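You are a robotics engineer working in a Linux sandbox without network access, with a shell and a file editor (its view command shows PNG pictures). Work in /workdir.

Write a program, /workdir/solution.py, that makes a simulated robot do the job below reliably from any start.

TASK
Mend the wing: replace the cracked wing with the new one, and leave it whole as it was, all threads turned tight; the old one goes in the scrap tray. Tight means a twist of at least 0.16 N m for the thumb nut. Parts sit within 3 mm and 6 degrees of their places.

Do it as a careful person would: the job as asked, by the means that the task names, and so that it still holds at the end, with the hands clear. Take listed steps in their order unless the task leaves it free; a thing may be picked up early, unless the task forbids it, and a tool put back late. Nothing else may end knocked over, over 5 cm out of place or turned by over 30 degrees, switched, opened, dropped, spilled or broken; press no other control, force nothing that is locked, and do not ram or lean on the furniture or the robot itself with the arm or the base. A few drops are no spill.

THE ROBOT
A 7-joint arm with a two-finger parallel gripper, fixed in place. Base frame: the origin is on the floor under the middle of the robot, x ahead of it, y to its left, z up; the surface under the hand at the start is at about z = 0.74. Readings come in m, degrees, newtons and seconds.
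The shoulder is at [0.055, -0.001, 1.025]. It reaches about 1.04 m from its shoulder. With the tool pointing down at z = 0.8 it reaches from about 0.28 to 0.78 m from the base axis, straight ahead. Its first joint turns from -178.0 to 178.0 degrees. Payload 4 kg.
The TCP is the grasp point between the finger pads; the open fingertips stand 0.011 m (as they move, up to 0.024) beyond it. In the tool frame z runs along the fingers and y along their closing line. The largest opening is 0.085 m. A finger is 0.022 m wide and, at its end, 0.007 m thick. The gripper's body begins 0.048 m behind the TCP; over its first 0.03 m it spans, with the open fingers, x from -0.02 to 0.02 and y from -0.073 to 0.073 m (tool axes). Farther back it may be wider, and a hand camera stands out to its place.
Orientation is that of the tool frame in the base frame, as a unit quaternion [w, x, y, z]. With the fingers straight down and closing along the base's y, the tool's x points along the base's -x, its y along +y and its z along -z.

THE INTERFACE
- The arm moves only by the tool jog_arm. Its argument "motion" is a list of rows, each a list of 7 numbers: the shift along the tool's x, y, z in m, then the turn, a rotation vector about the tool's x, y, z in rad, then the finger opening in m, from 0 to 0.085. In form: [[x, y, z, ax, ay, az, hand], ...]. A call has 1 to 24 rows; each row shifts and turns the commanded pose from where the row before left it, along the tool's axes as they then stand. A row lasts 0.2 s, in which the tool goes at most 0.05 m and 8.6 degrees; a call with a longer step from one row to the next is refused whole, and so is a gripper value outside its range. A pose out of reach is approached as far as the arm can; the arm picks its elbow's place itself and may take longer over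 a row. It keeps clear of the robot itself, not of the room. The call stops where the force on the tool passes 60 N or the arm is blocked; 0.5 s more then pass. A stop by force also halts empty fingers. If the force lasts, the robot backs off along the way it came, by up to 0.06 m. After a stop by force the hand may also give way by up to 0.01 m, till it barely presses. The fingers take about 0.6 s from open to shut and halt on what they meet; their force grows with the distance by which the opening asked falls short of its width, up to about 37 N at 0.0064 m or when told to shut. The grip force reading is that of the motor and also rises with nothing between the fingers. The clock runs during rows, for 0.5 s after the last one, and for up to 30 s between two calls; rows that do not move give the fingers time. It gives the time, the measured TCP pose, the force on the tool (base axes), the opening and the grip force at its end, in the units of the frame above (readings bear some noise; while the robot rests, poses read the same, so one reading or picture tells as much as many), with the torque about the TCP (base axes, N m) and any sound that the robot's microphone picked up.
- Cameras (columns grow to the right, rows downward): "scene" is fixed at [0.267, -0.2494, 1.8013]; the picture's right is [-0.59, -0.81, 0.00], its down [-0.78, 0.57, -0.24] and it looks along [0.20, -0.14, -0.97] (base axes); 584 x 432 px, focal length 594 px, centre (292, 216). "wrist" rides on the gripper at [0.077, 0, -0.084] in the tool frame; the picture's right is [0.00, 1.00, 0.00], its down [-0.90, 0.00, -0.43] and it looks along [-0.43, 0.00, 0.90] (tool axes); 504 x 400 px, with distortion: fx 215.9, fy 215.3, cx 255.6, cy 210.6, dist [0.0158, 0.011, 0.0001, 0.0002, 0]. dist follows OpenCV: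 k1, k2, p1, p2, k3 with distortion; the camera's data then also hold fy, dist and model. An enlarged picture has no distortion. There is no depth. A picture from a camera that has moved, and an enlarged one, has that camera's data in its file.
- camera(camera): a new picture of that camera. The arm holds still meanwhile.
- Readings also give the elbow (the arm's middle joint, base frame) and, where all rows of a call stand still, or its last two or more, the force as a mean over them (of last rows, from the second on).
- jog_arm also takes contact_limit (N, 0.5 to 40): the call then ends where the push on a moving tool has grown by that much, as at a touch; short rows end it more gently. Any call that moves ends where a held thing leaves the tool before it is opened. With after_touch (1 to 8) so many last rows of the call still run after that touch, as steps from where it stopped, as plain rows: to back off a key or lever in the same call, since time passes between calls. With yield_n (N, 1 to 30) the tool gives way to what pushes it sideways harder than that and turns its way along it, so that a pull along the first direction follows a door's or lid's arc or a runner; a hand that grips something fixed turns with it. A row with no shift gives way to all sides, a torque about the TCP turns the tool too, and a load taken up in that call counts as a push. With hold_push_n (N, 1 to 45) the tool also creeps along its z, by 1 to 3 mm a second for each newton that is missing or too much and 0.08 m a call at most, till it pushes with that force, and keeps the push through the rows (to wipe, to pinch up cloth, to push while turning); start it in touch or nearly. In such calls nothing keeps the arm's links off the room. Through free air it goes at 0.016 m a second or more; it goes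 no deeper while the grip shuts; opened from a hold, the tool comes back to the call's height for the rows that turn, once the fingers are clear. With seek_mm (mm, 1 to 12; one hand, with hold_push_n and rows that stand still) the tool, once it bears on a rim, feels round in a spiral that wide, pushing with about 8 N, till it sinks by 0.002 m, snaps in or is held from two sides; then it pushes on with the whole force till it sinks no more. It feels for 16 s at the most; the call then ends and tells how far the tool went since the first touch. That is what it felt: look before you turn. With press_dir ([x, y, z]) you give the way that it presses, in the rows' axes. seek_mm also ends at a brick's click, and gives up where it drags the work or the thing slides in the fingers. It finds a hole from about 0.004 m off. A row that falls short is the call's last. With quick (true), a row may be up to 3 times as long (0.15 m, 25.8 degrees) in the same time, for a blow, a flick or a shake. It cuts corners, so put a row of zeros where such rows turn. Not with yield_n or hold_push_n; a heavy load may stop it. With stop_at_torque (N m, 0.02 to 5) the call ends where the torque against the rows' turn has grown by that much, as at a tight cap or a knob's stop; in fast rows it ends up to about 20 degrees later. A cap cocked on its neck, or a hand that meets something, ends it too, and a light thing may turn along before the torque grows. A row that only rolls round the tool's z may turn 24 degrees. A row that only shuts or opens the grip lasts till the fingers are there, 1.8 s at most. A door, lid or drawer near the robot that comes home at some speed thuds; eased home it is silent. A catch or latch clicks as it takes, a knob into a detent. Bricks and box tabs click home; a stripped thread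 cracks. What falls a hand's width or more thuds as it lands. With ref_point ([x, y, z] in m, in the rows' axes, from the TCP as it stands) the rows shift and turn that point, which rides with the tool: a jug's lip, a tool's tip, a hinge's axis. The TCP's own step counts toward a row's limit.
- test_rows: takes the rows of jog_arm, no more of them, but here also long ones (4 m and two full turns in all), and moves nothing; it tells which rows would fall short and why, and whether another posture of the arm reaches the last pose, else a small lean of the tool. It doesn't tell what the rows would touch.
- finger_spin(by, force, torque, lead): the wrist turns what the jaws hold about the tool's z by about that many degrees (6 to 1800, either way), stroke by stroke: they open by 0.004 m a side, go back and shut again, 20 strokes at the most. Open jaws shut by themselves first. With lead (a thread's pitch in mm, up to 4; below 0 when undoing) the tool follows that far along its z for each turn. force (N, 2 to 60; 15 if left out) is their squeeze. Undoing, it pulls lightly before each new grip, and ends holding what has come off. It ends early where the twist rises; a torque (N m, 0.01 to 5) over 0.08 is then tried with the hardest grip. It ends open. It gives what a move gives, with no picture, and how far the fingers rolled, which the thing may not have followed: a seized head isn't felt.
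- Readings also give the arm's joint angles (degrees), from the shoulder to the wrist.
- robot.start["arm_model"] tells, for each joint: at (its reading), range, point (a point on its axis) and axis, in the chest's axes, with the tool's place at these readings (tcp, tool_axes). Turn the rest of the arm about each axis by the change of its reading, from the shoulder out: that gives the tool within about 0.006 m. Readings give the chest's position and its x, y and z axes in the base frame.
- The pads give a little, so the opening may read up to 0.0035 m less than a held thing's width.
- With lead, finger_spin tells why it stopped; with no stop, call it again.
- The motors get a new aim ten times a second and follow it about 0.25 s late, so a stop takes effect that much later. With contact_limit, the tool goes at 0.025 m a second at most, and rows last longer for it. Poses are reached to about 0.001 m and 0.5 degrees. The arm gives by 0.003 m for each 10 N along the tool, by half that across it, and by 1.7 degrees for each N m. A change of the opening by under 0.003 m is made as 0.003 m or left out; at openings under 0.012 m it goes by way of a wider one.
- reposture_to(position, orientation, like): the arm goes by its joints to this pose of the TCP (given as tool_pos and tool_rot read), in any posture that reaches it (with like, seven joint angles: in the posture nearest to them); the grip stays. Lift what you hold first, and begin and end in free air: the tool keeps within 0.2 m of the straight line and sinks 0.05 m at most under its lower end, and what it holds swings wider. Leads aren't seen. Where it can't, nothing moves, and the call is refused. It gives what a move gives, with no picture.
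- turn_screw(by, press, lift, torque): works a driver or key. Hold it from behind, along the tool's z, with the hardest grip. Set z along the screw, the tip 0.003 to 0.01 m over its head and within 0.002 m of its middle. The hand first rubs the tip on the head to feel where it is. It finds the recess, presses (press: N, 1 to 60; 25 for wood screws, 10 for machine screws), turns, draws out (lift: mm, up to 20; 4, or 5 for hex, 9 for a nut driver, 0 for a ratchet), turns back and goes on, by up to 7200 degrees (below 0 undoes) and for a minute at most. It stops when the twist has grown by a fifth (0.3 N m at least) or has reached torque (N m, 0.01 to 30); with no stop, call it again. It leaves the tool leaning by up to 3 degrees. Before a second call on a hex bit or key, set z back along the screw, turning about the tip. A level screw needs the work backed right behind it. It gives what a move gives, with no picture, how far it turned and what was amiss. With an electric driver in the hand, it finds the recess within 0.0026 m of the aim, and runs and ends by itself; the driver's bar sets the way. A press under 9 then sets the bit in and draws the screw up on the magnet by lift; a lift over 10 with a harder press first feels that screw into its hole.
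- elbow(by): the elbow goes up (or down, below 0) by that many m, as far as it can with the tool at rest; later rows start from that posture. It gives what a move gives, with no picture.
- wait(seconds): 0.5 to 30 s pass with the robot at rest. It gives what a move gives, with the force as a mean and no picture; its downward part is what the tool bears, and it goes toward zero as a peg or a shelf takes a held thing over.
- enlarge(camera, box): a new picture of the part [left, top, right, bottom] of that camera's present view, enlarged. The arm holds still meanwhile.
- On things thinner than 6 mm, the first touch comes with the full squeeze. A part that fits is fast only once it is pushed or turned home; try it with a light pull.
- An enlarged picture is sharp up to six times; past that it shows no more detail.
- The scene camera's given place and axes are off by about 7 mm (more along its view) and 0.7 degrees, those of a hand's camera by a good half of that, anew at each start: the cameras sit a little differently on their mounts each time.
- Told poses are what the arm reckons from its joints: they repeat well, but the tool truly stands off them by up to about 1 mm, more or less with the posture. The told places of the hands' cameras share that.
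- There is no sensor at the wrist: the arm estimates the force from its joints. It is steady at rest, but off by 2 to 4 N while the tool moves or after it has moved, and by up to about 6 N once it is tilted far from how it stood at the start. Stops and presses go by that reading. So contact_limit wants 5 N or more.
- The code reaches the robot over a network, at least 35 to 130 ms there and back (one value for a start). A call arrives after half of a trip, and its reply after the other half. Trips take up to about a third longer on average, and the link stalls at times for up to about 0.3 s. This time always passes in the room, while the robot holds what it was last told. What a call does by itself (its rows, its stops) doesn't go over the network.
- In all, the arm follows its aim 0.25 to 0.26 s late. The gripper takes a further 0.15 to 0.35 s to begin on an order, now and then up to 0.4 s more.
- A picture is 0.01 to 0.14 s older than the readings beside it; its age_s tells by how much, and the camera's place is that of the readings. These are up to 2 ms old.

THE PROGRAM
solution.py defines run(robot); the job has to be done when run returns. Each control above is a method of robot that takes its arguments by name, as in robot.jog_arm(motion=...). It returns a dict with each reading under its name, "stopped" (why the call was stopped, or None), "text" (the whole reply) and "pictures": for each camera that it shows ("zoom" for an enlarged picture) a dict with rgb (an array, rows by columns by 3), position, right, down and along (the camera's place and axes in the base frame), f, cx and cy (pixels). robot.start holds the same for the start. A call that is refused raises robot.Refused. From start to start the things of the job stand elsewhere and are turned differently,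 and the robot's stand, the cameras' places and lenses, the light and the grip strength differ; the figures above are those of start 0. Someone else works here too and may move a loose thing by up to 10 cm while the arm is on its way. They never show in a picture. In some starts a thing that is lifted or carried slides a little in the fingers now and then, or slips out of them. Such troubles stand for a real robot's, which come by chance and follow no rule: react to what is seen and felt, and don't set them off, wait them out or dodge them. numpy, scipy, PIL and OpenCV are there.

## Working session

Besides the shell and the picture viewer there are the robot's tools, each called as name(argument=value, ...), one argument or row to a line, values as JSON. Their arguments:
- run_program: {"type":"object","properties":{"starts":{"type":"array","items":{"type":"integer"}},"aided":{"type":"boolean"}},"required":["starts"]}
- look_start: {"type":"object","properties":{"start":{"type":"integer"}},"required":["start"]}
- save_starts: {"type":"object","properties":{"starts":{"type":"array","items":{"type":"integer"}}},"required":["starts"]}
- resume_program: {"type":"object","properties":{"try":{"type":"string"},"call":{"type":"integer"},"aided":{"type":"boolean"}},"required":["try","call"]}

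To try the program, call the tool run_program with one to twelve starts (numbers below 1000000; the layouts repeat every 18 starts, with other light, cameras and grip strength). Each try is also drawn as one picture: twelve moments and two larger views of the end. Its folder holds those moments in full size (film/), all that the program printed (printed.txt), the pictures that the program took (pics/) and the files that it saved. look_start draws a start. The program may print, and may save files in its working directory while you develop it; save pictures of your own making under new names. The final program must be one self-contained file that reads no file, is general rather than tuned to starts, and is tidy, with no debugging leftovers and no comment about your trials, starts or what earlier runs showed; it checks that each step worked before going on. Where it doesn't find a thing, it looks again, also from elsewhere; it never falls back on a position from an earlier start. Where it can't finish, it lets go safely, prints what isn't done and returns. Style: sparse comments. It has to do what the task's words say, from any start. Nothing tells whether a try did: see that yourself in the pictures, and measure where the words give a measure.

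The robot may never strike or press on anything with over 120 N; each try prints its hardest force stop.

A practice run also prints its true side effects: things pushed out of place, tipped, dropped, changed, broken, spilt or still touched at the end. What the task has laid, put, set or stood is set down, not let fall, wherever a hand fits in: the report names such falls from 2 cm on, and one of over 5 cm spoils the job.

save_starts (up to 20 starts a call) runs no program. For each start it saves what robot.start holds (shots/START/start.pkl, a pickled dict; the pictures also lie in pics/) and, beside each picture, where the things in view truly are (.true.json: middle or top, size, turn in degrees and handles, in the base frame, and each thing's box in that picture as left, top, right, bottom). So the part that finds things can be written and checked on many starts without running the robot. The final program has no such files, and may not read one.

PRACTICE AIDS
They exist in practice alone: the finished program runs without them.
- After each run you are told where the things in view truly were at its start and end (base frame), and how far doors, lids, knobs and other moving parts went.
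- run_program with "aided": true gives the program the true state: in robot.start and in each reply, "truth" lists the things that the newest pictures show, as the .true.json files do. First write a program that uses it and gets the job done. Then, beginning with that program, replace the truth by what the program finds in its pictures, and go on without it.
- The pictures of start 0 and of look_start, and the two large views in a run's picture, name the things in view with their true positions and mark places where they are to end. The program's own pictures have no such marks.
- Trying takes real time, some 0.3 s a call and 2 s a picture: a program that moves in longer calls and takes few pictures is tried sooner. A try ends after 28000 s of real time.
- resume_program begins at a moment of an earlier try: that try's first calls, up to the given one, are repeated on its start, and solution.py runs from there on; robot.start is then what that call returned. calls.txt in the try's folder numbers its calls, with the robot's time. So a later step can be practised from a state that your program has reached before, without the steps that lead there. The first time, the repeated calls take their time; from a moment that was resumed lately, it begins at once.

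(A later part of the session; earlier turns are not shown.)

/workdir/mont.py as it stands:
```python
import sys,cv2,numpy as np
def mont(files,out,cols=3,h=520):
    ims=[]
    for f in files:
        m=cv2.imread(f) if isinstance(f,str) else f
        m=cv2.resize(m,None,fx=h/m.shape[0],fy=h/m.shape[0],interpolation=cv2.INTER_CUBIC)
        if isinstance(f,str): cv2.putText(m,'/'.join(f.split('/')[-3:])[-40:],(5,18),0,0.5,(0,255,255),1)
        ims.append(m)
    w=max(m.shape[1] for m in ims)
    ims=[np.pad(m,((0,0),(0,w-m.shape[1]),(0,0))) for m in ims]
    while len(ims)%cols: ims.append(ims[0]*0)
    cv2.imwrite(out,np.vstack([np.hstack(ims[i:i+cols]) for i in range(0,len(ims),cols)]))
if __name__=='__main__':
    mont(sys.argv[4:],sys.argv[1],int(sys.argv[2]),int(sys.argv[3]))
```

```bash
cd /workdir && sed -n '381,$p' src/c_job.py
```

```text
                arm.move(p + 0.016 * UP, R, rest=1)
                arm.settle(p + 0.016 * UP, R, 0.001)
                arm.move(p, R, step=0.004, rest=1, contact_limit=TOUCH + 1)
                if np.linalg.norm(arm.pos - p) > 0.004:
                    continue
            if arm.settle(p, R, 0.0008, 4):
                return
        raise Lost("the fingers do not get round the nut")

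    def spin(self, x, height, way, strokes):
        """way: 1 undoes, -1 does up."""
        dz = way * PITCH * 2 * SWING / 360
        for stroke in range(strokes):
            self.around_nut(x, max(0.0, height + stroke * dz), -way * SWING)
            self.arm.jog([[0] * 6 + [Nut.squeeze]] + self.arm.rolls(2 * way * SWING, dz, Nut.squeeze)
                         + [[0] * 6 + [Nut.opening]] + self.arm.rolls(-2 * way * SWING, 0, Nut.opening))

    def lifts_off(self, x, height):
        arm = self.arm
        self.around_nut(x, height, -SWING)
        arm.fingers(Nut.squeeze)
        before = arm.pos[2]
        arm.rise(0.003, step=0.002, rest=1)
        free = arm.pos[2] - before > 0.0018 and self.nut_height(x) > height + 0.0015
        arm.rise(-0.003, step=0.002)
        arm.fingers(Nut.opening)
        return free

    def unscrew(self, nut, x):
        self.around_nut(x, 0.0, -SWING)
        height = self.nut_height(x)
        for _ in range(20):
            left = (NUT_LOOSE - NUT_SEAT - height) / PITCH * 360 / (2 * SWING)
            self.spin(x, height, 1, int(np.clip(left + 3, 3, 9)))
            before, height = height, self.nut_height(x)
            nut.pose = self.seat_of(NUT_SEAT + height, x)
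            if height > 0.003 and (left < 7 or height - before < 0.0003) and self.lifts_off(x, height):
                return
        raise Trouble(f"the {nut.name} does not come off")

    def twist(self, x, yaw):
        """Turns the nut on with the hardest grip; returns the twist that it bears at rest."""
        arm = self.arm
        self.around_nut(x, 0.0, yaw)
        arm.fingers(0.0)
        arm.jog(arm.rolls(-12, 0, 0.0))
        loaded = arm.reading["moment"][2]
        arm.fingers(Nut.opening)
        return loaded - arm.reading["moment"][2]

    def screw_down(self, nut, x):
        height = self.nut_height(x)
        stalls = 0
        while height > 0.0006:
            self.spin(x, height, -1, int(np.clip(height / PITCH * 360 / (2 * SWING), 2, 9)))
            before, height = height, self.nut_height(x)
            stalls += before - height < 0.0002
            if stalls and height < 0.0015:
                break
            if stalls > 3:
                raise Trouble(f"the {nut.name} does not run down its thread")
        nut.pose = self.seat_of(NUT_SEAT, x)
        twists = [0.0]
        for _ in range(10):
            self.spin(x, 0.0, -1, 2)
            twists.append(max(self.twist(x, yaw) for yaw in (SWING, SWING - 10, SWING - 20)))
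            nut.twist = sorted(twists)[-2]
            if nut.twist > 1.25 * TIGHT:
                break
        self.arm.rise(0.025, step=0.01)

    # The steps

    def persist(self, part, step, look=True):
        """Runs a step that moves a part; if the part goes astray, finds it and begins the step again."""
        for _ in range(6):
            try:
                if look:
                    self.locate(part)
                return step()
            except Lost as lost:
                print(f"Trying again: {lost}.")
                self.let_go()
                look = True
        raise Trouble(f"the {part.name} keeps going astray")

    def put_aside(self, part, spot):
        def step():
            if part.pose.p[2] > self.table + 0.002:
                self.pick(part, spot)
                self.park(spot)
        self.persist(part, step, look=False)

    def take_off_nuts(self):
        for nut, x in zip(self.nuts, STUDS):
            spot = self.free_spot(nut)
            self.unscrew(nut, x)
            self.put_aside(nut, spot)

    def take_off_clamp(self):
        self.put_aside(self.clamp, self.free_spot(self.clamp))

    def in_tray(self):
        corners = [self.old_wing.pose.at(x, y, 0) for x in (-0.11, 0.11) for y in (-0.042, 0.044)]
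        return (abs(self.tray.pose.local(np.array(corners))) < (0.138, 0.075, 0.01)).all()

    def follow_tray(self):
        """Looks past the held wing, in case the tray has been moved."""
        views = [self.eye.whole()]
        _, unmoved = TRAY_PAST_WING.refine(views, self.tray.pose, coarse=0.001)
        guesses = [self.tray.pose.turned(yaw) for yaw in range(-40, 41, 4)]
        pose, score = TRAY_PAST_WING.search(views, guesses, 0.12, Tray.grain)
        if score > max(0.35, unmoved + 0.1):
            self.tray.pose = pose

    def scrap_old_wing(self, look=False):
        def bed():
            turned = abs(wrap(self.tray.pose.yaw - self.mount.yaw)) > 90
            return self.tray.pose.turned(180 * turned).raised(TRAY_FLOOR)

        def step():
            self.locate(self.tray)
            if self.in_tray():
                return
            self.pick(self.old_wing, bed())
            self.travel(*self.tool_for(bed().then(Pose((0, -0.1, 0), np.eye(3)))))
            self.follow_tray()
            self.set_down(bed(), 0.045)
            self.locate(self.old_wing)
            self.locate(self.tray)
            if not self.in_tray():
                raise Lost("the cracked wing is not in the tray")
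        self.persist(self.old_wing, step, look)

    def check_seated(self, part, seat):
        views, _ = self.close_views(part, seat.p)
        part.pose, score = part.outline.refine(views, seat, "xyzabc")
        if score < 0.2 or np.linalg.norm(part.pose.p - seat.p) > 0.0035 or part.pose.tilt > 5:
            raise Lost(f"the {part.name} does not sit in its place")

    def fit(self, part, seat):
        def step():
            self.pick(part, seat)
            if isinstance(part, Wing):
                x, y, _ = self.mount.local(self.arm.p)
                if y > -0.06:
                    self.travel(self.mount.at(x, -0.08, 0), self.arm.R)
            self.over_studs(seat, self.work_yaw)
            self.release()
            self.check_seated(part, seat)
        self.persist(part, step)

    def fit_wing(self):
        self.fit(self.new_wing, self.seat_of(WING_SEAT))

    def fit_clamp(self):
        self.fit(self.clamp, self.seat_of(CLAMP_SEAT))

    def fit_nut(self, nut, x):
        seat = self.seat_of(NUT_LOOSE, x)

        def step():
            if flat(nut.pose.p - seat.p) > 0.003 or nut.pose.p[2] > seat.p[2] + 0.002:
                self.pick(nut, seat)
                self.over_studs(seat, self.work_yaw + SWING)
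                self.held, nut.pose = None, seat
                self.arm.jog(self.arm.rolls(-2 * SWING, -0.001, Nut.squeeze) + [[0] * 6 + [Nut.opening]]
                             + self.arm.rolls(2 * SWING, 0.002, Nut.opening) + [[0] * 6 + [Nut.opening]])
            self.screw_down(nut, x)
        self.persist(nut, step)

    def fit_nuts(self):
        for nut, x in zip(self.nuts, STUDS):
            self.fit_nut(nut, x)

    def check_all(self):
        self.scrap_old_wing(look=True)
        self.check_seated(self.new_wing, self.seat_of(WING_SEAT))
        for nut in self.nuts:
            print(f"The {nut.name} bears {nut.twist:.2f} N m.")
            if nut.twist < TIGHT:
                raise Trouble(f"the {nut.name} did not come tight")

    def let_go(self):
        """Sets what is held down on whatever is under it, and lifts the hand clear."""
        arm = self.arm
        if self.held:
            if arm.push < TOUCH:
                arm.rise(self.table - self.tool.then(self.grasp).p[2] - 0.002, step=0.004, contact_limit=TOUCH)
            self.release()
        elif arm.hand < arm.width:
            arm.fingers(min(0.085, max(0.016, arm.width + 0.008)))
        arm.move(at_height(arm.p, max(arm.p[2], self.table + TRAVEL)), step=0.015)


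def run(robot):
    job = Job(robot)
    steps = [("find the mount", job.find_mount), ("measure the mount", job.calibrate),
             ("take off the nuts", job.take_off_nuts), ("take off the clamp", job.take_off_clamp),
             ("scrap the cracked wing", job.scrap_old_wing), ("fit the new wing", job.fit_wing),
             ("fit the clamp", job.fit_clamp), ("fit and tighten the nuts", job.fit_nuts),
             ("check the work", job.check_all)]
    for done, (_, step) in enumerate(steps):
        try:
            step()
        except (Trouble, robot.Refused) as trouble:
            print(f"Stopped: {trouble}. Not done: {', '.join(name for name, _ in steps[done:])}.")
            job.let_go()
            return
    job.survey()
    print("The wing is replaced and both nuts are tight.")
```

run_program(
  starts=[100,101,102,103,104,105,106,107,108,109,110,111],
)

```text
start 100: the program ran to its end; ended at 1241 s after 644 calls; force stops 0; side effects: none; picture: runs/028_start100/film.png
truly, at the start (base frame, m): new wing middle [0.67, -0.184, 0.759], turned 65.0 degrees; wing clamp middle [0.513, -0.371, 0.82], turned -135.0 degrees; thumb nut middle [0.535, -0.349, 0.823], turned -135.0 degrees; thumb nut middle [0.49, -0.394, 0.823], turned -135.0 degrees; cracked wing middle [0.513, -0.372, 0.829], turned -135.0 degrees; scrap top [0.301, -0.584, 0.744], turned -122.0 degrees
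truly, at the end (base frame, m): new wing middle [0.514, -0.372, 0.829], turned -135.0 degrees; wing clamp middle [0.513, -0.371, 0.82], turned -135.0 degrees; thumb nut middle [0.535, -0.349, 0.823], turned 142.0 degrees; thumb nut middle [0.49, -0.394, 0.823], turned -35.0 degrees; cracked wing middle [0.323, -0.598, 0.763], turned -124.0 degrees; scrap top [0.305, -0.587, 0.744], turned -122.0 degrees
The first nut bears 0.31 N m.
The second nut bears 0.27 N m.
The wing is replaced and both nuts are tight.

start 101: the program ran to its end; ended at 1073 s after 562 calls; force stops 0; side effects: none; picture: runs/028_start101/film.png
truly, at the start (base frame, m): new wing middle [0.47, 0.357, 0.759], turned -42.0 degrees; wing clamp middle [0.675, 0.15, 0.82], turned -90.0 degrees; thumb nut middle [0.675, 0.182, 0.823], turned -90.0 degrees; thumb nut middle [0.675, 0.118, 0.823], turned -90.0 degrees; cracked wing middle [0.676, 0.15, 0.829], turned -90.0 degrees; scrap top [0.647, -0.125, 0.744], turned -103.0 degrees; scrap tray middle [0.647, -0.125, 0.758], turned -103.0 degrees
truly, at the end (base frame, m): new wing middle [0.676, 0.15, 0.829], turned -90.0 degrees; wing clamp middle [0.675, 0.151, 0.82], turned -90.0 degrees; thumb nut middle [0.675, 0.182, 0.823], turned -176.0 degrees; thumb nut middle [0.675, 0.118, 0.823], turned 95.0 degrees; cracked wing middle [0.662, -0.115, 0.763], turned -103.0 degrees; scrap top [0.647, -0.125, 0.744], turned -103.0 degrees
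The first nut bears 0.31 N m.
The second nut bears 0.33 N m.
The wing is replaced and both nuts are tight.

start 102: the program ran to its end; ended at 1089 s after 594 calls; force stops 0; side effects: none; picture: runs/028_start102/film.png
truly, at the start (base frame, m): new wing middle [0.513, 0.423, 0.759], turned 171.0 degrees; wing clamp middle [0.575, 0.2, 0.82], turned -90.0 degrees; thumb nut middle [0.575, 0.232, 0.823], turned -90.0 degrees; thumb nut middle [0.575, 0.168, 0.823], turned -90.0 degrees; cracked wing middle [0.576, 0.2, 0.829], turned -90.0 degrees; scrap top [0.53, -0.061, 0.744], turned -109.0 degrees
truly, at the end (base frame, m): new wing middle [0.576, 0.2, 0.829], turned -90.0 degrees; wing clamp middle [0.575, 0.201, 0.82], turned -90.0 degrees; thumb nut middle [0.575, 0.232, 0.823], turned 67.0 degrees; thumb nut middle [0.575, 0.168, 0.823], turned 67.0 degrees; cracked wing middle [0.55, -0.065, 0.763], turned -109.0 degrees; scrap top [0.534, -0.063, 0.744], turned -109.0 degrees
The first nut bears 0.28 N m.
The second nut bears 0.26 N m.
The wing is replaced and both nuts are tight.

start 103: the program ran to its end; ended at 1115 s after 564 calls; force stops 0; side effects: none; picture: runs/028_start103/film.png
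truly, at the start (base frame, m): new wing middle [0.481, -0.218, 0.759], turned -78.0 degrees; wing clamp middle [0.513, -0.513, 0.82], turned -135.0 degrees; thumb nut middle [0.535, -0.49, 0.823], turned -135.0 degrees; thumb nut middle [0.49, -0.535, 0.823], turned -135.0 degrees; cracked wing middle [0.513, -0.513, 0.829], turned -135.0 degrees; scrap top [0.22, -0.635, 0.744], turned -124.0 degrees; scrap tray middle [0.22, -0.635, 0.758], turned -124.0 degrees
truly, at the end (base frame, m): new wing middle [0.513, -0.512, 0.829], turned -135.0 degrees; wing clamp middle [0.513, -0.513, 0.82], turned -135.0 degrees; thumb nut middle [0.535, -0.49, 0.823], turned -161.0 degrees; thumb nut middle [0.49, -0.535, 0.823], turned 146.0 degrees; cracked wing middle [0.236, -0.645, 0.763], turned -125.0 degrees; scrap top [0.223, -0.637, 0.744], turned -124.0 degrees
The first nut bears 0.28 N m.
The second nut bears 0.25 N m.
The wing is replaced and both nuts are tight.

start 104: the program ran to its end; ended at 1047 s after 565 calls; force stops 0; side effects: none; picture: runs/028_start104/film.png
truly, at the start (base frame, m): new wing middle [0.392, 0.292, 0.759], turned -46.0 degrees; wing clamp middle [0.575, 0.1, 0.82], turned -90.0 degrees; thumb nut middle [0.575, 0.132, 0.823], turned -90.0 degrees; thumb nut middle [0.575, 0.068, 0.823], turned -90.0 degrees; cracked wing middle [0.576, 0.1, 0.829], turned -90.0 degrees; scrap top [0.489, -0.185, 0.744], turned -80.0 degrees; scrap tray middle [0.489, -0.185, 0.758], turned -80.0 degrees; polish tub middle [0.59, -0.435, 0.759], turned -86.0 degrees; wing buttons pack middle [0.71, -0.435, 0.755], turned -81.0 degrees
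truly, at the end (base frame, m): new wing middle [0.576, 0.101, 0.829], turned -90.0 degrees; wing clamp middle [0.575, 0.1, 0.82], turned -90.0 degrees; thumb nut middle [0.575, 0.132, 0.823], turned -53.0 degrees; thumb nut middle [0.575, 0.068, 0.823], turned 10.0 degrees; cracked wing middle [0.513, -0.181, 0.763], turned -81.0 degrees; scrap top [0.493, -0.185, 0.744], turned -80.0 degrees
The first nut bears 0.23 N m.
The second nut bears 0.27 N m.
The wing is replaced and both nuts are tight.

start 105: the program ran to its end; ended at 1044 s after 578 calls; force stops 0; side effects: none; picture: runs/028_start105/film.png
truly, at the start (base frame, m): new wing middle [0.63, -0.148, 0.759], turned 171.0 degrees; wing clamp middle [0.477, -0.407, 0.82], turned -135.0 degrees; thumb nut middle [0.5, -0.384, 0.823], turned -135.0 degrees; thumb nut middle [0.455, -0.429, 0.823], turned -135.0 degrees; cracked wing middle [0.478, -0.407, 0.829], turned -135.0 degrees; scrap top [0.248, -0.592, 0.744], turned -153.0 degrees; scrap tray middle [0.248, -0.592, 0.758], turned -153.0 degrees
truly, at the end (base frame, m): new wing middle [0.479, -0.408, 0.829], turned -135.0 degrees; wing clamp middle [0.478, -0.407, 0.82], turned -135.0 degrees; thumb nut middle [0.5, -0.384, 0.823], turned 53.0 degrees; thumb nut middle [0.455, -0.429, 0.823], turned 85.0 degrees; cracked wing middle [0.259, -0.615, 0.763], turned -154.0 degrees; scrap top [0.251, -0.598, 0.744], turned -153.0 degrees
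The first nut bears 0.24 N m.
The second nut bears 0.24 N m.
The wing is replaced and both nuts are tight.

start 106: the program ran to its end; ended at 1113 s after 572 calls; force stops 0; side effects: none; picture: runs/028_start106/film.png
truly, at the start (base frame, m): new wing middle [0.528, -0.169, 0.759], turned 21.0 degrees; wing clamp middle [0.619, -0.407, 0.82], turned -135.0 degrees; thumb nut middle [0.641, -0.384, 0.823], turned -135.0 degrees; thumb nut middle [0.596, -0.429, 0.823], turned -135.0 degrees; cracked wing middle [0.619, -0.407, 0.829], turned -135.0 degrees; scrap top [0.34, -0.533, 0.744], turned -133.0 degrees
truly, at the end (base frame, m): new wing middle [0.619, -0.407, 0.829], turned -135.0 degrees; wing clamp middle [0.619, -0.407, 0.82], turned -135.0 degrees; thumb nut middle [0.641, -0.384, 0.823], turned 47.0 degrees; thumb nut middle [0.596, -0.429, 0.823], turned -101.0 degrees; cracked wing middle [0.368, -0.542, 0.763], turned -133.0 degrees; scrap top [0.347, -0.539, 0.744], turned -134.0 degrees
The first nut bears 0.32 N m.
The second nut bears 0.31 N m.
The wing is replaced and both nuts are tight.

start 107: the program ran to its end; ended at 1105 s after 567 calls; force stops 0; side effects: none; picture: runs/028_start107/film.png
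truly, at the start (base frame, m): new wing middle [0.26, 0.485, 0.759], turned 34.0 degrees; wing clamp middle [0.548, 0.407, 0.82], turned -45.0 degrees; thumb nut middle [0.525, 0.429, 0.823], turned -45.0 degrees; thumb nut middle [0.571, 0.384, 0.823], turned -45.0 degrees; cracked wing middle [0.549, 0.407, 0.829], turned -45.0 degrees; scrap top [0.653, 0.11, 0.744], turned -19.0 degrees; scrap tray middle [0.653, 0.11, 0.758], turned -19.0 degrees
truly, at the end (base frame, m): new wing middle [0.549, 0.408, 0.829], turned -45.0 degrees; wing clamp middle [0.549, 0.406, 0.82], turned -45.0 degrees; thumb nut middle [0.525, 0.429, 0.823], turned -131.0 degrees; thumb nut middle [0.571, 0.384, 0.823], turned -8.0 degrees; cracked wing middle [0.661, 0.134, 0.763], turned -19.0 degrees; scrap top [0.655, 0.116, 0.744], turned -19.0 degrees
Trying again: the clamp is not where it was.
Trying again: the arm was stopped on its way.
The first nut bears 0.30 N m.
The second nut bears 0.29 N m.
The wing is replaced and both nuts are tight.

start 108: the program ran to its end; ended at 812 s after 506 calls; force stops 1, the hardest at 76 N; side effects: none; picture: runs/028_start108/film.png
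truly, at the start (base frame, m): new wing middle [0.668, -0.238, 0.759], turned 111.0 degrees; wing clamp middle [0.513, -0.371, 0.82], turned -135.0 degrees; thumb nut middle [0.535, -0.349, 0.823], turned -135.0 degrees; thumb nut middle [0.49, -0.394, 0.823], turned -135.0 degrees; cracked wing middle [0.513, -0.372, 0.829], turned -135.0 degrees; scrap top [0.229, -0.52, 0.744], turned -152.0 degrees
truly, at the end (base frame, m): wing riser middle [0.513, -0.372, 0.806], turned -135.0 degrees; new wing middle [0.513, -0.372, 0.829], turned -134.0 degrees; wing clamp middle [0.513, -0.371, 0.82], turned -135.0 degrees; thumb nut middle [0.457, -0.193, 0.747], turned 171.0 degrees; thumb nut middle [0.466, -0.388, 0.822], turned 95.0 degrees; cracked wing middle [0.234, -0.528, 0.763], turned -153.0 degrees; scrap top [0.229, -0.52, 0.744], turned -152.0 degrees; wing leaflet middle [0.686, -0.575, 0.873], turned -138.0 degrees; scrap tray middle [0.229, -0.52, 0.758], turned -152.0 degrees
Trying again: the nut is not on its stud.
Trying again: the fingers met something at the first nut.
Trying again: the arm was stopped on its way.
Trying again: the fingers met something at the first nut.
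Trying again: the fingers met something at the first nut.
Trying again: the fingers met something at the first nut.
Stopped: the first nut keeps going astray. Not done: fit and tighten the nuts, check the work.

start 109: the program ran to its end; ended at 1035 s after 534 calls; force stops 0; side effects: none; picture: runs/028_start109/film.png
truly, at the start (base frame, m): new wing middle [0.653, 0.319, 0.759], turned 160.0 degrees; wing clamp middle [0.675, 0.05, 0.82], turned -90.0 degrees; thumb nut middle [0.675, 0.082, 0.823], turned -90.0 degrees; thumb nut middle [0.675, 0.018, 0.823], turned -90.0 degrees; cracked wing middle [0.676, 0.05, 0.829], turned -90.0 degrees; scrap top [0.715, -0.188, 0.744], turned -86.0 degrees
truly, at the end (base frame, m): new wing middle [0.676, 0.051, 0.829], turned -90.0 degrees; wing clamp middle [0.676, 0.05, 0.82], turned -90.0 degrees; thumb nut middle [0.675, 0.082, 0.823], turned -113.0 degrees; thumb nut middle [0.675, 0.018, 0.823], turned 130.0 degrees; cracked wing middle [0.717, -0.187, 0.763], turned -86.0 degrees; scrap top [0.715, -0.188, 0.744], turned -86.0 degrees
The first nut bears 0.24 N m.
The second nut bears 0.33 N m.
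The wing is replaced and both nuts are tight.

start 110: the program ran to its end; ended at 1097 s after 597 calls; force stops 0; side effects: none; picture: runs/028_start110/film.png
truly, at the start (base frame, m): new wing middle [0.514, -0.134, 0.759], turned 28.0 degrees; wing clamp middle [0.583, -0.371, 0.82], turned -135.0 degrees; thumb nut middle [0.606, -0.349, 0.823], turned -135.0 degrees; thumb nut middle [0.561, -0.394, 0.823], turned -135.0 degrees; cracked wing middle [0.584, -0.372, 0.829], turned -135.0 degrees; scrap top [0.315, -0.497, 0.744], turned -117.0 degrees; scrap tray middle [0.315, -0.497, 0.758], turned -117.0 degrees; polish tub middle [0.216, -0.76, 0.759], turned -131.0 degrees
truly, at the end (base frame, m): new wing middle [0.585, -0.372, 0.829], turned -135.0 degrees; wing clamp middle [0.583, -0.371, 0.82], turned -135.0 degrees; thumb nut middle [0.606, -0.349, 0.823], turned 52.0 degrees; thumb nut middle [0.561, -0.394, 0.823], turned 30.0 degrees; cracked wing middle [0.315, -0.498, 0.763], turned -117.0 degrees; scrap top [0.315, -0.497, 0.744], turned -117.0 degrees
Trying again: the second nut slipped out of the fingers.
Trying again: the cracked wing slipped out of the fingers.
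The first nut bears 0.25 N m.
The second nut bears 0.27 N m.
The wing is replaced and both nuts are tight.

start 111: the program ran to its end; ended at 1046 s after 548 calls; force stops 0; side effects: none; picture: runs/028_start111/film.png
truly, at the start (base frame, m): new wing middle [0.512, 0.32, 0.759], turned 116.0 degrees; wing clamp middle [0.575, 0.05, 0.82], turned -90.0 degrees; thumb nut middle [0.575, 0.082, 0.823], turned -90.0 degrees; thumb nut middle [0.575, 0.018, 0.823], turned -90.0 degrees; cracked wing middle [0.576, 0.05, 0.829], turned -90.0 degrees; scrap top [0.436, -0.182, 0.744], turned -109.0 degrees; scrap tray middle [0.436, -0.182, 0.758], turned -109.0 degrees; polish tub middle [0.59, -0.485, 0.759], turned -86.0 degrees; wing buttons pack middle [0.71, -0.485, 0.755], turned -81.0 degrees
truly, at the end (base frame, m): new wing middle [0.577, 0.05, 0.829], turned -90.0 degrees; wing clamp middle [0.575, 0.051, 0.82], turned -91.0 degrees; thumb nut middle [0.575, 0.082, 0.823], turned -174.0 degrees; thumb nut middle [0.575, 0.018, 0.823], turned 70.0 degrees; cracked wing middle [0.439, -0.184, 0.763], turned -109.0 degrees; scrap top [0.436, -0.182, 0.744], turned -109.0 degrees; scrap tray middle [0.436, -0.182, 0.758], turned -109.0 degrees
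The first nut bears 0.30 N m.
The second nut bears 0.27 N m.
The wing is replaced and both nuts are tight.
```

```bash
cd /workdir && ls runs/028_start108 && ls runs/028_start108/pics | tail -90 | tr '\n' ' ' && sed -n '300,420p' runs/028_start108/calls.txt | cut -c1-220
```

```text
calls.txt
film
film.png
pics
printed.txt
solution.py
431_zoom.json 431_zoom.png 433_zoom.json 433_zoom.png 436_zoom.json 436_zoom.png 440_zoom.json 440_zoom.png 442_zoom.json 442_zoom.png 445_zoom.json 445_zoom.png 448_zoom.json 448_zoom.png 450_zoom.json 450_zoom.png 453_zoom.json 453_zoom.png 455_zoom.json 455_zoom.png 457_zoom.json 457_zoom.png 460_zoom.json 460_zoom.png 462_zoom.json 462_zoom.png 464_zoom.json 464_zoom.png 467_zoom.json 467_zoom.png 469_zoom.json 469_zoom.png 471_zoom.json 471_zoom.png 474_zoom.json 474_zoom.png 478_zoom.json 478_zoom.png 480_zoom.json 480_zoom.png 483_zoom.json 483_zoom.png 485_zoom.json 485_zoom.png 487_zoom.json 487_zoom.png 490_zoom.json 490_zoom.png 495_zoom.json 495_zoom.png 498_zoom.json 498_zoom.png 501_wrist.json 501_wrist.png 502_zoom.json 502_zoom.png 504_zoom.json 504_zoom.png 507_zoom.json 507_zoom.png 512_wrist.json 512_wrist.png 513_zoom.json 513_zoom.png 515_zoom.json 515_zoom.png 521_wrist.json 521_wrist.png 522_zoom.json 522_zoom.png 524_zoom.json 524_zoom.png 528_zoom.json 528_zoom.png 534_wrist.json 534_wrist.png 535_zoom.json 535_zoom.png 537_zoom.json 537_zoom.png 540_zoom.json 540_zoom.png 546_wrist.json 546_wrist.png 547_zoom.json 547_zoom.png 549_zoom.json 549_zoom.png 552_zoom.json 552_zoom.png 300 583.8 s jog_arm
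301 583.9 s enlarge
302 586.7 s jog_arm
303 588.9 s jog_arm
304 589.0 s enlarge
305 591.0 s jog_arm
306 592.2 s jog_arm
307 593.4 s jog_arm
308 594.5 s jog_arm
309 596.1 s jog_arm
310 597.3 s jog_arm
311 600.3 s jog_arm
312 605.3 s jog_arm
313 606.5 s jog_arm
314 606.6 s enlarge
315 608.0 s jog_arm
316 608.1 s enlarge
317 609.4 s jog_arm
318 610.6 s jog_arm
319 611.8 s jog_arm
320 615.0 s jog_arm
321 616.1 s jog_arm
322 617.5 s jog_arm
323 618.3 s jog_arm
324 619.9 s jog_arm
325 619.9 s camera
326 620.0 s enlarge
327 621.8 s jog_arm
328 621.9 s enlarge
329 623.6 s jog_arm
330 623.7 s camera
331 623.8 s enlarge
332 625.6 s jog_arm
333 625.6 s enlarge
334 627.7 s jog_arm
335 629.9 s jog_arm
336 629.9 s enlarge
337 632.0 s jog_arm
338 633.1 s jog_arm
339 634.3 s jog_arm
340 635.5 s jog_arm
341 636.9 s jog_arm
342 638.1 s jog_arm
343 641.1 s jog_arm
344 644.5 s jog_arm
345 645.7 s jog_arm
346 645.7 s enlarge
347 647.4 s jog_arm
348 647.5 s enlarge
349 649.4 s jog_arm
350 649.5 s enlarge
351 650.8 s jog_arm
352 650.9 s enlarge
353 652.1 s jog_arm
354 653.4 s jog_arm
355 653.4 s enlarge
356 655.2 s jog_arm
357 655.3 s enlarge
358 656.7 s jog_arm
359 656.7 s enlarge
360 657.8 s jog_arm
361 659.0 s jog_arm
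362 659.1 s enlarge
363 661.0 s jog_arm
364 661.1 s enlarge
365 662.5 s jog_arm
366 662.6 s enlarge
367 663.9 s jog_arm
368 665.1 s jog_arm
369 665.1 s enlarge
370 666.4 s jog_arm
371 667.6 s jog_arm
372 668.8 s jog_arm
373 670.5 s jog_arm
374 670.6 s enlarge
375 672.0 s jog_arm
376 672.1 s enlarge
377 673.1 s jog_arm
378 674.3 s jog_arm
379 674.4 s enlarge
380 675.6 s jog_arm
381 677.6 s jog_arm
382 677.6 s enlarge
383 679.1 s jog_arm
384 679.2 s enlarge
385 680.4 s jog_arm
386 681.6 s jog_arm
387 681.7 s enlarge
388 682.9 s jog_arm
389 684.1 s jog_arm
390 685.9 s jog_arm
391 686.0 s enlarge
392 687.4 s jog_arm
393 687.4 s enlarge
394 688.5 s jog_arm
395 689.6 s jog_arm
396 689.7 s enlarge
397 691.7 s jog_arm
398 691.8 s enlarge
399 693.1 s jog_arm
400 693.2 s enlarge
401 694.4 s jog_arm
402 695.6 s jog_arm
403 695.7 s enlarge
404 697.6 s jog_arm
405 697.7 s enlarge
406 699.1 s jog_arm
407 699.1 s enlarge
408 700.2 s jog_arm
409 701.4 s jog_arm
410 701.5 s enlarge
411 703.4 s jog_arm
412 703.5 s enlarge
413 704.8 s jog_arm
414 704.9 s enlarge
415 706.2 s jog_arm
416 707.3 s jog_arm
417 707.4 s enlarge
418 709.3 s jog_arm
419 709.4 s enlarge
420 710.8 s jog_arm
```

View /workdir/runs/028_start108/film.png

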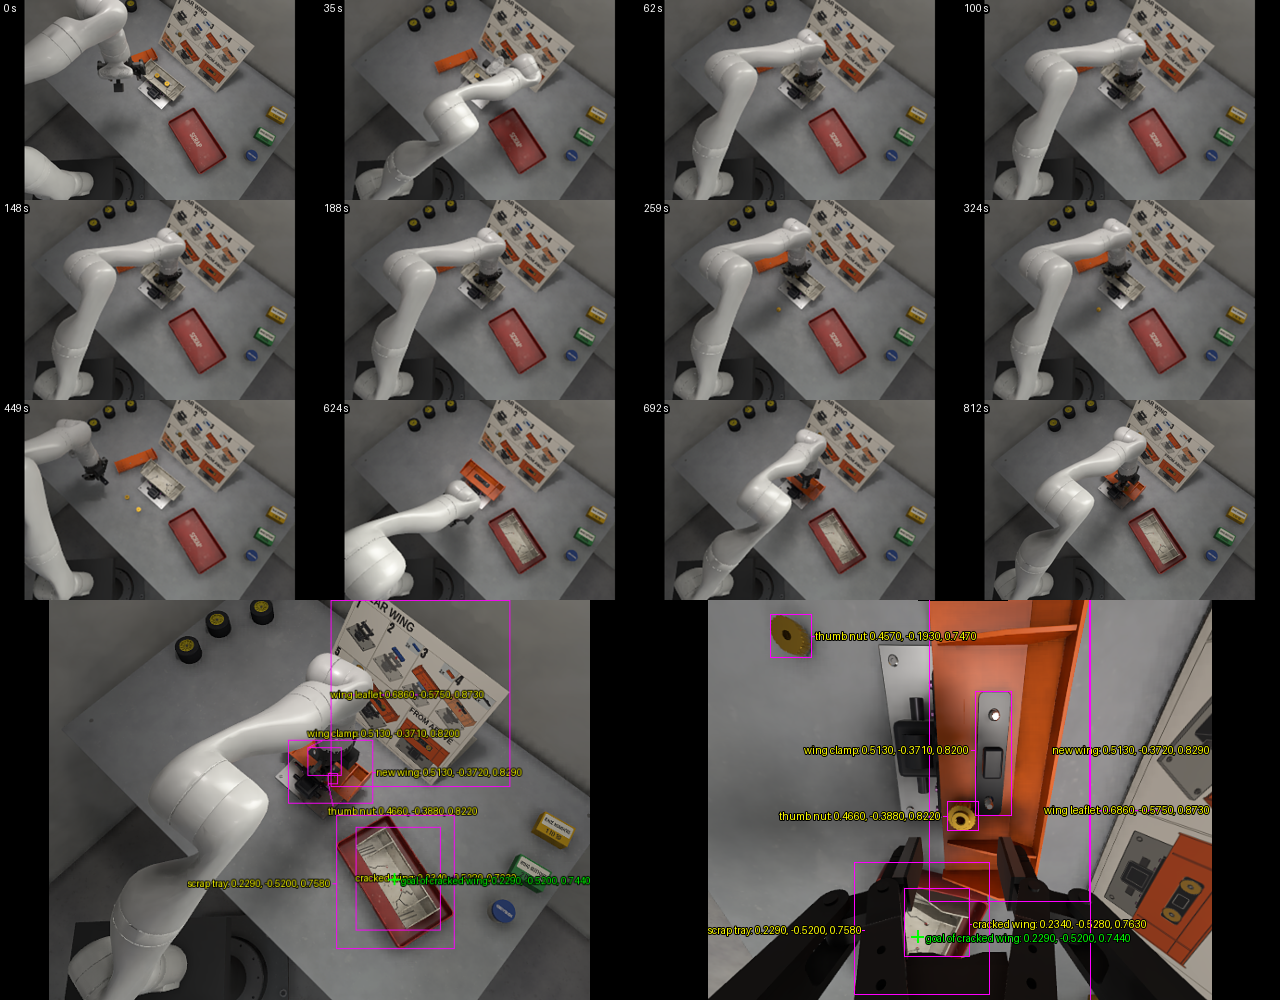

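```bash
cd /workdir && cat pv.py tl.py rs.py ch.py src/x_dbg.py src/y_wrap.py src/z_chaos.py lg.py ed.py
```

```text
import sys,glob,pickle,cv2,numpy as np
from mont import mont
# pv.py cols h globs...
ims=[]
for g in sys.argv[3:]:
    for f in sorted(glob.glob('runs/'+g+'*.pkl')):
        m=pickle.load(open(f,'rb'))['rgb'][:,:,::-1].copy(); cv2.putText(m,f[5:-4],(3,14),0,0.5,(0,255,255),1); ims.append(m)
mont(ims,'v/a.png',int(sys.argv[1]),int(sys.argv[2]))
import pickle,glob,time,sys
exec(open('/workdir/src/a_arm.py').read()); exec(open('/workdir/src/b_see.py').read())
from mont import mont
np.set_printoptions(suppress=True,precision=4,linewidth=170)
CAM_R=np.array([[0,-0.903,-0.43],[1,0,0],[0,-0.43,0.903]]); OFF=np.array([0.077,0,-0.0849])@CAM_R
import functools
@functools.cache
def off_of(d):
    if not glob.glob(d+'/state*calibrate*'): d='runs/019_start'+d.split('start')[1]
    import json
    J=json.load(open(d+'/pics/000_wrist.json')); J['rgb']=None; n=int(d.split('start')[1])
    P=pickle.load(open(sorted(glob.glob(d+'/p*_[wz].pkl'))[0],'rb'))
    return OFF+(np.array(P['position'])-P['reading']['tool_pos']-View(P).told_axes@OFF)@View(J).told_axes
def lv(f,fix=(0.,)*6):
    P=pickle.load(open(f,'rb')); v=View(P,None,fix)
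    if not f.endswith('_s.pkl') and P['position'][2]<1.35: v.told_place=np.array(P['reading']['tool_pos'])+v.told_axes@off_of(f.rsplit('/',1)[0])
    else: v.fix=np.zeros(6)
    v.P=P; v.name=f[5:-4]; return v
def views(pat,fix=(0.,)*6): return [lv(f,fix) for f in sorted(glob.glob('runs/'+pat+'*.pkl'))]
def truth(v,name): return [t for t in v.P['truth'] if t['name']==name]
def draw(v,fits,k=2,text=''):
    im=cv2.resize(v.rgb[:,:,::-1],None,fx=k,fy=k,interpolation=cv2.INTER_CUBIC)
    for o,p in fits:
        for u in v.project(o.points@p.R.T+p.p): cv2.circle(im,tuple(np.int32(np.clip(((u+.5)*k-.5)*16,-1e6,1e6))),20,(0,255,0),-1,cv2.LINE_AA,4)
    cv2.putText(im,getattr(v,'name','')+' '+text,(3,14*k),0,0.45*k,(255,255,0),k)
    return im
def calib(run,verbose=False):
    fix=np.zeros(6); vs=views(run+'/*cal_z',fix)
    N=np.array([t['centre'] for t in truth(vs[2],'thumb nut')])-0.007*UP; N0=N.copy()
    for rad in (0.01,0.002):
        obs=[]
        for v in vs:
            for j in range(2):
                p,s=NUT.search([v],[Pose(N[j],np.eye(3))],rad,0.0008,'xy'); p,s=NUT.refine([v],p,'xy',0.0001,0.00002); obs.append((v,j,v.project(p.at(0,0,0.014)),s))
        def res(x):
            fix[:]=x[6:]; X=x[:6].reshape(2,3)+0.014*UP
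            return np.concatenate([(v.project(X[j])-uv)/v.scale(X[j])*1e4 for v,j,uv,s in obs]+[x[6:9]/0.005,x[9:]/0.01])
        s=least_squares(res,np.r_[N.ravel(),fix],x_scale=0.001,loss='soft_l1'); res(s.x); N=s.x[:6].reshape(2,3)
        if verbose: print(run,(N-N0).ravel()*1000,np.linalg.norm(N[0]-N[1])*1000,fix*1000,'rms mm',s.fun[:-6].std()/10,'\n  sc',np.round([o[3] for o in obs],2),'\n  res',s.fun[:-6].round(1),'\n  sd',np.sqrt(np.diag(np.linalg.inv(s.jac.T@s.jac)))*1000)
    return fix,N
def state(run): return pickle.load(open((glob.glob(f'runs/{run}/state*calib*')+glob.glob('runs/019_start'+run.split('start')[1]+'/state*calib*'))[0],'rb'))
import sys,pickle
# rs.py statefile body.py -> builds a resume program
st=pickle.load(open(sys.argv[1],'rb'))
open('v/extra.py','w').write("""
STATE=%r
def run(robot):
    S=Spy(robot); _trace(S); job=Job(S); st=STATE
    job.eye.fix[:]=st['fix']; job.table=st['table']; job.work_yaw=st['work_yaw']
    P=[None if p is None else Pose(p[0],np.array(p[1])) for p in st['poses']]
    job.mount=P[0]
    for q,p in zip(job.nuts+[job.clamp,job.old_wing,job.new_wing,job.tray],P[1:]): q.pose=p
    body(job,job.arm,S)
"""%st+open(sys.argv[2]).read())
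import os; os.system('./mk.sh dbg v/extra.py')
import sys,os
exec(open('tl.py').read())
# ch.py lo hi [more.py]: builds the drop test
ST={}
for r in sorted(glob.glob('runs/019_*')):
    row=[]; L=[l for l in open(r+'/log.txt') if ' Mz ' in l]
    for i,f in enumerate(sorted(glob.glob(r+'/state*'))[:10]):
        st=pickle.load(open(f,'rb')); st['stage']=i; st['off']=off_of(r).tolist(); st['hand']=float(st['hand'])
        l=[l for l in L if l.split('[')[0].split()[-1]==str(st['clock'])][0]
        ST[st['clock'],tuple(eval(l[l.index('['):l.index(']')+1]))]=st; row.append('%d:%d'%(i,int(f.split('_')[2])))
    if len(sys.argv)==1: print(r[5:],*row)
if len(sys.argv)>1:
    open('v/extra.py','w').write('\nSTATES=%r\nRANGE=(%s,%s)\n'%(ST,sys.argv[1],sys.argv[2])+open('src/z_chaos.py').read()+''.join(open(f).read() for f in sys.argv[3:]))
    os.system('./mk.sh dbg v/extra.py')

import pickle, time
class Spy:
    def __init__(s, robot):
        s.r=robot; s.start=dict(robot.start); s.Refused=robot.Refused; s.n=0; s.calls=0; s.truth={}; s.tag=''; s.last=robot.start
        s.log=open('log.txt','w')
        if 'arm_model' not in s.start:
            s.start['arm_model']={'point': [[0.06, 0.0, -0.1284], [0.0548, -0.0012, 0.0], [0.0633, -0.0679, 0.1995], [0.0843, -0.1318, 0.3989], [0.1328, -0.3307, 0.3594], [0.1545, -0.4324, 0.3394], [0.1548, -0.4328, 0.1719]],'tcp': [0.1548, -0.4331, 0.0299]}
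        s.note(robot.start)
        if 'wrist' not in s.start.get('pictures',{}) or 'tool_pos' not in s.start:
            s.last=robot.wait(seconds=0.5); s.start.update({k:v for k,v in s.last.items() if k!='pictures'}); s.start['pictures']=robot.camera(camera='wrist')['pictures']
    def note(s,r):
        s.things=r.get('truth',[])
    def get(s,name): return [t for t in s.things if t['name']==name and 'centre' in t]
    def tr(s):
        return ' '.join('%s%s y%s t%s'%(t['name'][:5],t['centre'],t['yaw'],t['tilt']) for t in s.things if t['name'] in('thumb nut','wing clamp','new wing','cracked wing') or 'spacer' in t['name'])
    def jog_arm(s,**k): return s.moved(s.r.jog_arm(**k))
    def elbow(s,**k): print('   ELBOW',k,file=s.log); return s.moved(s.r.elbow(**k))
    def wait(s,**k): return s.moved(s.r.wait(**k))
    def reposture_to(s,**k): print('   REPOSTURE',k,file=s.log); return s.moved(s.r.reposture_to(**k))
    def moved(s,r):
        s.last=r; s.note(r); s.calls+=1
        R=Rot.from_quat(np.roll(r['tool_rot'],-1)).as_matrix(); y,l=yaw_and_lean(R)
        ex={a:v for a,v in r.items() if not a.startswith('stopped') and a not in ('clock','tool_pos','tool_rot','contact_force','mean force','moment','width','grasp_force','stops so far','stopped','text','truth','pictures','elbow','joint angles','chest position','chest axes',"joints allow a turn about the tool's z of")}
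        print(s.tag,r['clock'],r['tool_pos'],'y%.1f l%.1f'%(y,np.degrees(np.linalg.norm(l))),'F',r['contact_force'],'Mz',r['moment'][2],'w',r['width'],r['grasp_force'],'J'+','.join('%.0f'%j for j in r['joint angles']),(r['stopped'] or '')[:150],ex or '','|',s.tr(),file=s.log,flush=True)
        return r
    def keep(s,r,kind):
        s.note(r); s.n+=1; s.calls+=1
        P=dict(list(r['pictures'].values())[0]); P['reading']={k:v for k,v in s.last.items() if k not in('pictures','truth','text')}; P['truth']=s.things
        name='p%03d_%s_%s'%(s.n,s.tag,kind); pickle.dump(P,open(name+'.pkl','wb')); print('   PIC',name,file=s.log)
        return r
    def camera(s,**k): return s.keep(s.r.camera(**k),k['camera'][0])
    def enlarge(s,**k): return s.keep(s.r.enlarge(**k),'z')
    def __getattr__(s,a): return getattr(s.r,a)

_run=run
def _fmt(x):
    if isinstance(x,Pose): return 'P(%s y%.1f t%.1f)'%(np.round(x.p,4).tolist(),x.yaw,x.tilt)
    if isinstance(x,Part): return x.name
    if isinstance(x,np.ndarray): return str(np.round(x,4).tolist()) if x.size<4 else '..'
    if isinstance(x,(float,np.floating)): return '%.4f'%x
    if isinstance(x,tuple): return '('+','.join(map(_fmt,x))+')'
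    if isinstance(x,(list,View,type)) or callable(x): return '..'
    return str(x)
def _trace(S):
    def deco(n,f):
        def g(self,*a,**k):
            old=S.tag; S.tag=n; print('> ',n,_fmt(a),file=S.log,flush=True)
            try:
                r=f(self,*a,**k)
                ex=''
                if n in('measure_grasp','pick'): ex=_fmt(self.grasp)+' world '+_fmt(self.tool.then(self.grasp))
                if n in('locate','check_seated'): ex=_fmt(a[0].pose)
                if n in('calibrate','find_mount'): ex=_fmt(self.mount)+' fix '+str(self.eye.fix.round(5).tolist())
                print('< ',n,_fmt(r),ex,'|',S.tr(),file=S.log,flush=True); return r
            except Exception as e:
                print('! ',n,repr(e),'|',S.tr(),file=S.log,flush=True); raise
            finally:
                S.tag=old
                if n in('calibrate','unscrew','put_aside','scrap_old_wing','fit','screw_down'):
                    pickle.dump(dict(clock=S.last['clock'],fix=self.eye.fix.tolist(),table=float(self.table),work_yaw=float(self.work_yaw),hand=self.arm.hand,
                      poses=[None if p is None else (p.p.tolist(),p.R.tolist()) for p in [self.mount]+[q.pose for q in self.nuts+[self.clamp,self.old_wing,self.new_wing,self.tray]]]),open('state_%04d_%s.pk'%(S.calls,n),'wb'))
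        return g
    for n in 'find_mount spot_mount calibrate locate at_hand measure_grasp pick lower set_down over_studs free_spot park nut_height spin lifts_off unscrew twist screw_down put_aside scrap_old_wing check_seated fit let_go survey right roll_over final_check'.split():
        if hasattr(Job,n): setattr(Job,n,deco(n,getattr(Job,n)))
    f=Outline.search
    def g(self,*a,**k):
        t=time.time(); r=f(self,*a,**k)
        if S.tag not in('calibrate','at_hand'): print('   search',len(self.points),_fmt(r),'%.1fs'%(time.time()-t),file=S.log)
        return r
    Outline.search=g
def run(robot):
    S=Spy(robot); _trace(S); _run(S)

import os,random
def run(robot):
    S=Spy(robot); _trace(S); job=Job(S)
    rnd=random.Random(os.urandom(8))
    key=min(STATES,key=lambda k:abs(k[0]-robot.start['clock'])+100*np.linalg.norm(np.array(k[1])-S.start['tool_pos']))
    st=STATES[key]; stage=st['stage']
    job.eye.fix[:]=st['fix']; job.table=st['table']; job.work_yaw=st['work_yaw']; job.arm.hand=st['hand']
    job.eye.in_tool.told_place=job.eye.in_tool.told_axes@np.array(st['off'])
    P=[None if p is None else Pose(p[0],np.array(p[1])) for p in st['poses']]
    job.mount=P[0]
    for q,p in zip(job.nuts+[job.clamp,job.old_wing,job.new_wing,job.tray],P[1:]): q.pose=p
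    left=[rnd.uniform(*RANGE)]; S.d0=left[0]; S.left=left; jog=S.jog_arm
    names={'first nut':'thumb nut','second nut':'thumb nut','clamp':'wing clamp'}
    def where(part): return [(job.mount.local(np.array(t['centre'])).round(3).tolist(),round(wrap(t['yaw']-job.mount.yaw)),t['tilt']) for t in S.get(names.get(part.name,part.name))]
    def chaos(motion,**k):
        if job.held and left[0]>0:
            for i,row in enumerate(motion):
                left[0]-=np.linalg.norm(row[:3])
                if left[0]<=0:
                    if i: jog(motion=motion[:i])
                    w=max(0.012,job.held.width+0.004)
                    jog(motion=[r[:6]+[w] for r in motion[i:i+2]])
                    r=dict(jog(motion=[[0]*6+[row[6]]])); r['stopped']='test drop'
                    print('DROP',job.held.name,'after %.3f'%S.d0,'at',job.mount.local(np.array(r['tool_pos'])).round(3).tolist(),'->',where(job.held)); return r
        return jog(motion=motion,**k)
    S.jog_arm=chaos
    try: STAGE(job,stage); print('OK stage',stage)
    except (Trouble,robot.Refused) as e: print('FAILED stage',stage,e); job.let_go()
    job.survey(); print([where(p) for p in ([job.nuts[0]] if stage in(1,3,8,9) else [job.clamp] if stage in (4,7) else [job.old_wing,job.new_wing])])
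def STAGE(job,stage):
    if stage in(1,3):
        job.arm.rise(0.025,step=0.01); n=job.nuts[stage//2]; job.put_aside(n,job.free_spot(n))
    if stage==4: job.take_off_clamp()
    if stage==5: job.scrap_old_wing()
    if stage==6: job.fit_wing()
    if stage==7: job.fit_clamp()
    if stage in(8,9): job.fit_nut(job.nuts[stage-8],STUDS[stage-8])
import sys,re
# lg.py run tagregex [from] [to] [things regex]
L=[l.rstrip() for l in open(f'runs/{sys.argv[1]}/log.txt') if re.match(sys.argv[2],l)]
a=int(sys.argv[3]) if len(sys.argv)>3 else 0; b=int(sys.argv[4]) if len(sys.argv)>4 and sys.argv[4]!='e' else None
for l in L[a:b]:
    h,_,t=l.partition('|'); k=sys.argv[5] if len(sys.argv)>5 else 'NONE'
    print(re.sub(r'(?<!\d)0\.','.',(h+' '.join(m for m in re.findall(r'\w[\w ]{4}\[.*?\] y\S+ t\S+',t) if re.match(k,m)))).replace(', ',','))
def sub(f,pairs):
    s=open(f).read()
    for a,b in pairs:
        assert s.count(a)==1,(s.count(a),a)
        s=s.replace(a,b)
    open(f,'w').write(s)
def method(f,name,new):
    import re
    s=open(f).read()
    m=re.search(r'^    def %s\(.*?(?=^    def |^    # |^    @|^\n\n|^\ndef |\Z)'%name,s,re.S|re.M); assert m,name
    tail=m[0][len(m[0].rstrip('\n')):]
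    open(f,'w').write(s[:m.start()]+(new.strip('\n')+tail if new else '')+s[m.end():])
```

```bash
cd /workdir && cat > pp.py <<'E'
import sys,glob,cv2
from mont import mont
# pp.py cols h RUN n n n
ims=[]
for n in sys.argv[4:]:
    for f in sorted(glob.glob('runs/%s/pics/%s_*.png'%(sys.argv[3],n.zfill(3)))):
        m=cv2.imread(f); cv2.putText(m,f.split('/')[-1][:-4],(3,14),0,0.5,(0,255,255),1); ims.append(m)
mont(ims,'v/a.png',int(sys.argv[1]),int(sys.argv[2]))
E
ls runs/028_start108/pics/*.png | sed 's/.*\///;s/.png//' | tr '\n' ' '
```

```text
000_scene 000_wrist 005_wrist 009_wrist 010_zoom 013_zoom 015_zoom 017_zoom 020_zoom 025_zoom 028_zoom 030_zoom 032_zoom 035_wrist 041_zoom 057_zoom 078_zoom 093_zoom 107_zoom 112_zoom 115_zoom 122_zoom 128_wrist 138_wrist 144_zoom 160_zoom 178_zoom 196_zoom 214_zoom 222_zoom 225_zoom 232_zoom 239_wrist 248_wrist 251_zoom 258_wrist 266_wrist 268_wrist 269_zoom 271_zoom 277_zoom 286_wrist 297_wrist 298_zoom 301_zoom 303_wrist 304_zoom 306_zoom 310_wrist 313_wrist 314_zoom 316_zoom 319_zoom 330_zoom 332_zoom 339_wrist 340_zoom 342_zoom 344_wrist 345_zoom 347_zoom 350_zoom 361_zoom 363_zoom 372_wrist 373_zoom 375_zoom 378_wrist 379_zoom 381_zoom 384_zoom 394_zoom 396_zoom 398_zoom 400_zoom 403_zoom 405_zoom 408_zoom 411_zoom 413_zoom 415_zoom 418_zoom 423_zoom 425_zoom 428_zoom 431_zoom 433_zoom 436_zoom 440_zoom 442_zoom 445_zoom 448_zoom 450_zoom 453_zoom 455_zoom 457_zoom 460_zoom 462_zoom 464_zoom 467_zoom 469_zoom 471_zoom 474_zoom 478_zoom 480_zoom 483_zoom 485_zoom 487_zoom 490_zoom 495_zoom 498_zoom 501_wrist 502_zoom 504_zoom 507_zoom 512_wrist 513_zoom 515_zoom 521_wrist 522_zoom 524_zoom 528_zoom 534_wrist 535_zoom 537_zoom 540_zoom 546_wrist 547_zoom 549_zoom 552_zoom 
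```

```bash
cd /workdir && python3 pp.py 5 250 028_start108 378 379 381 384 394 396 398 400 403 408 436 460 487 490 495 498 501 502 504 507
```

```text
(no output)
```

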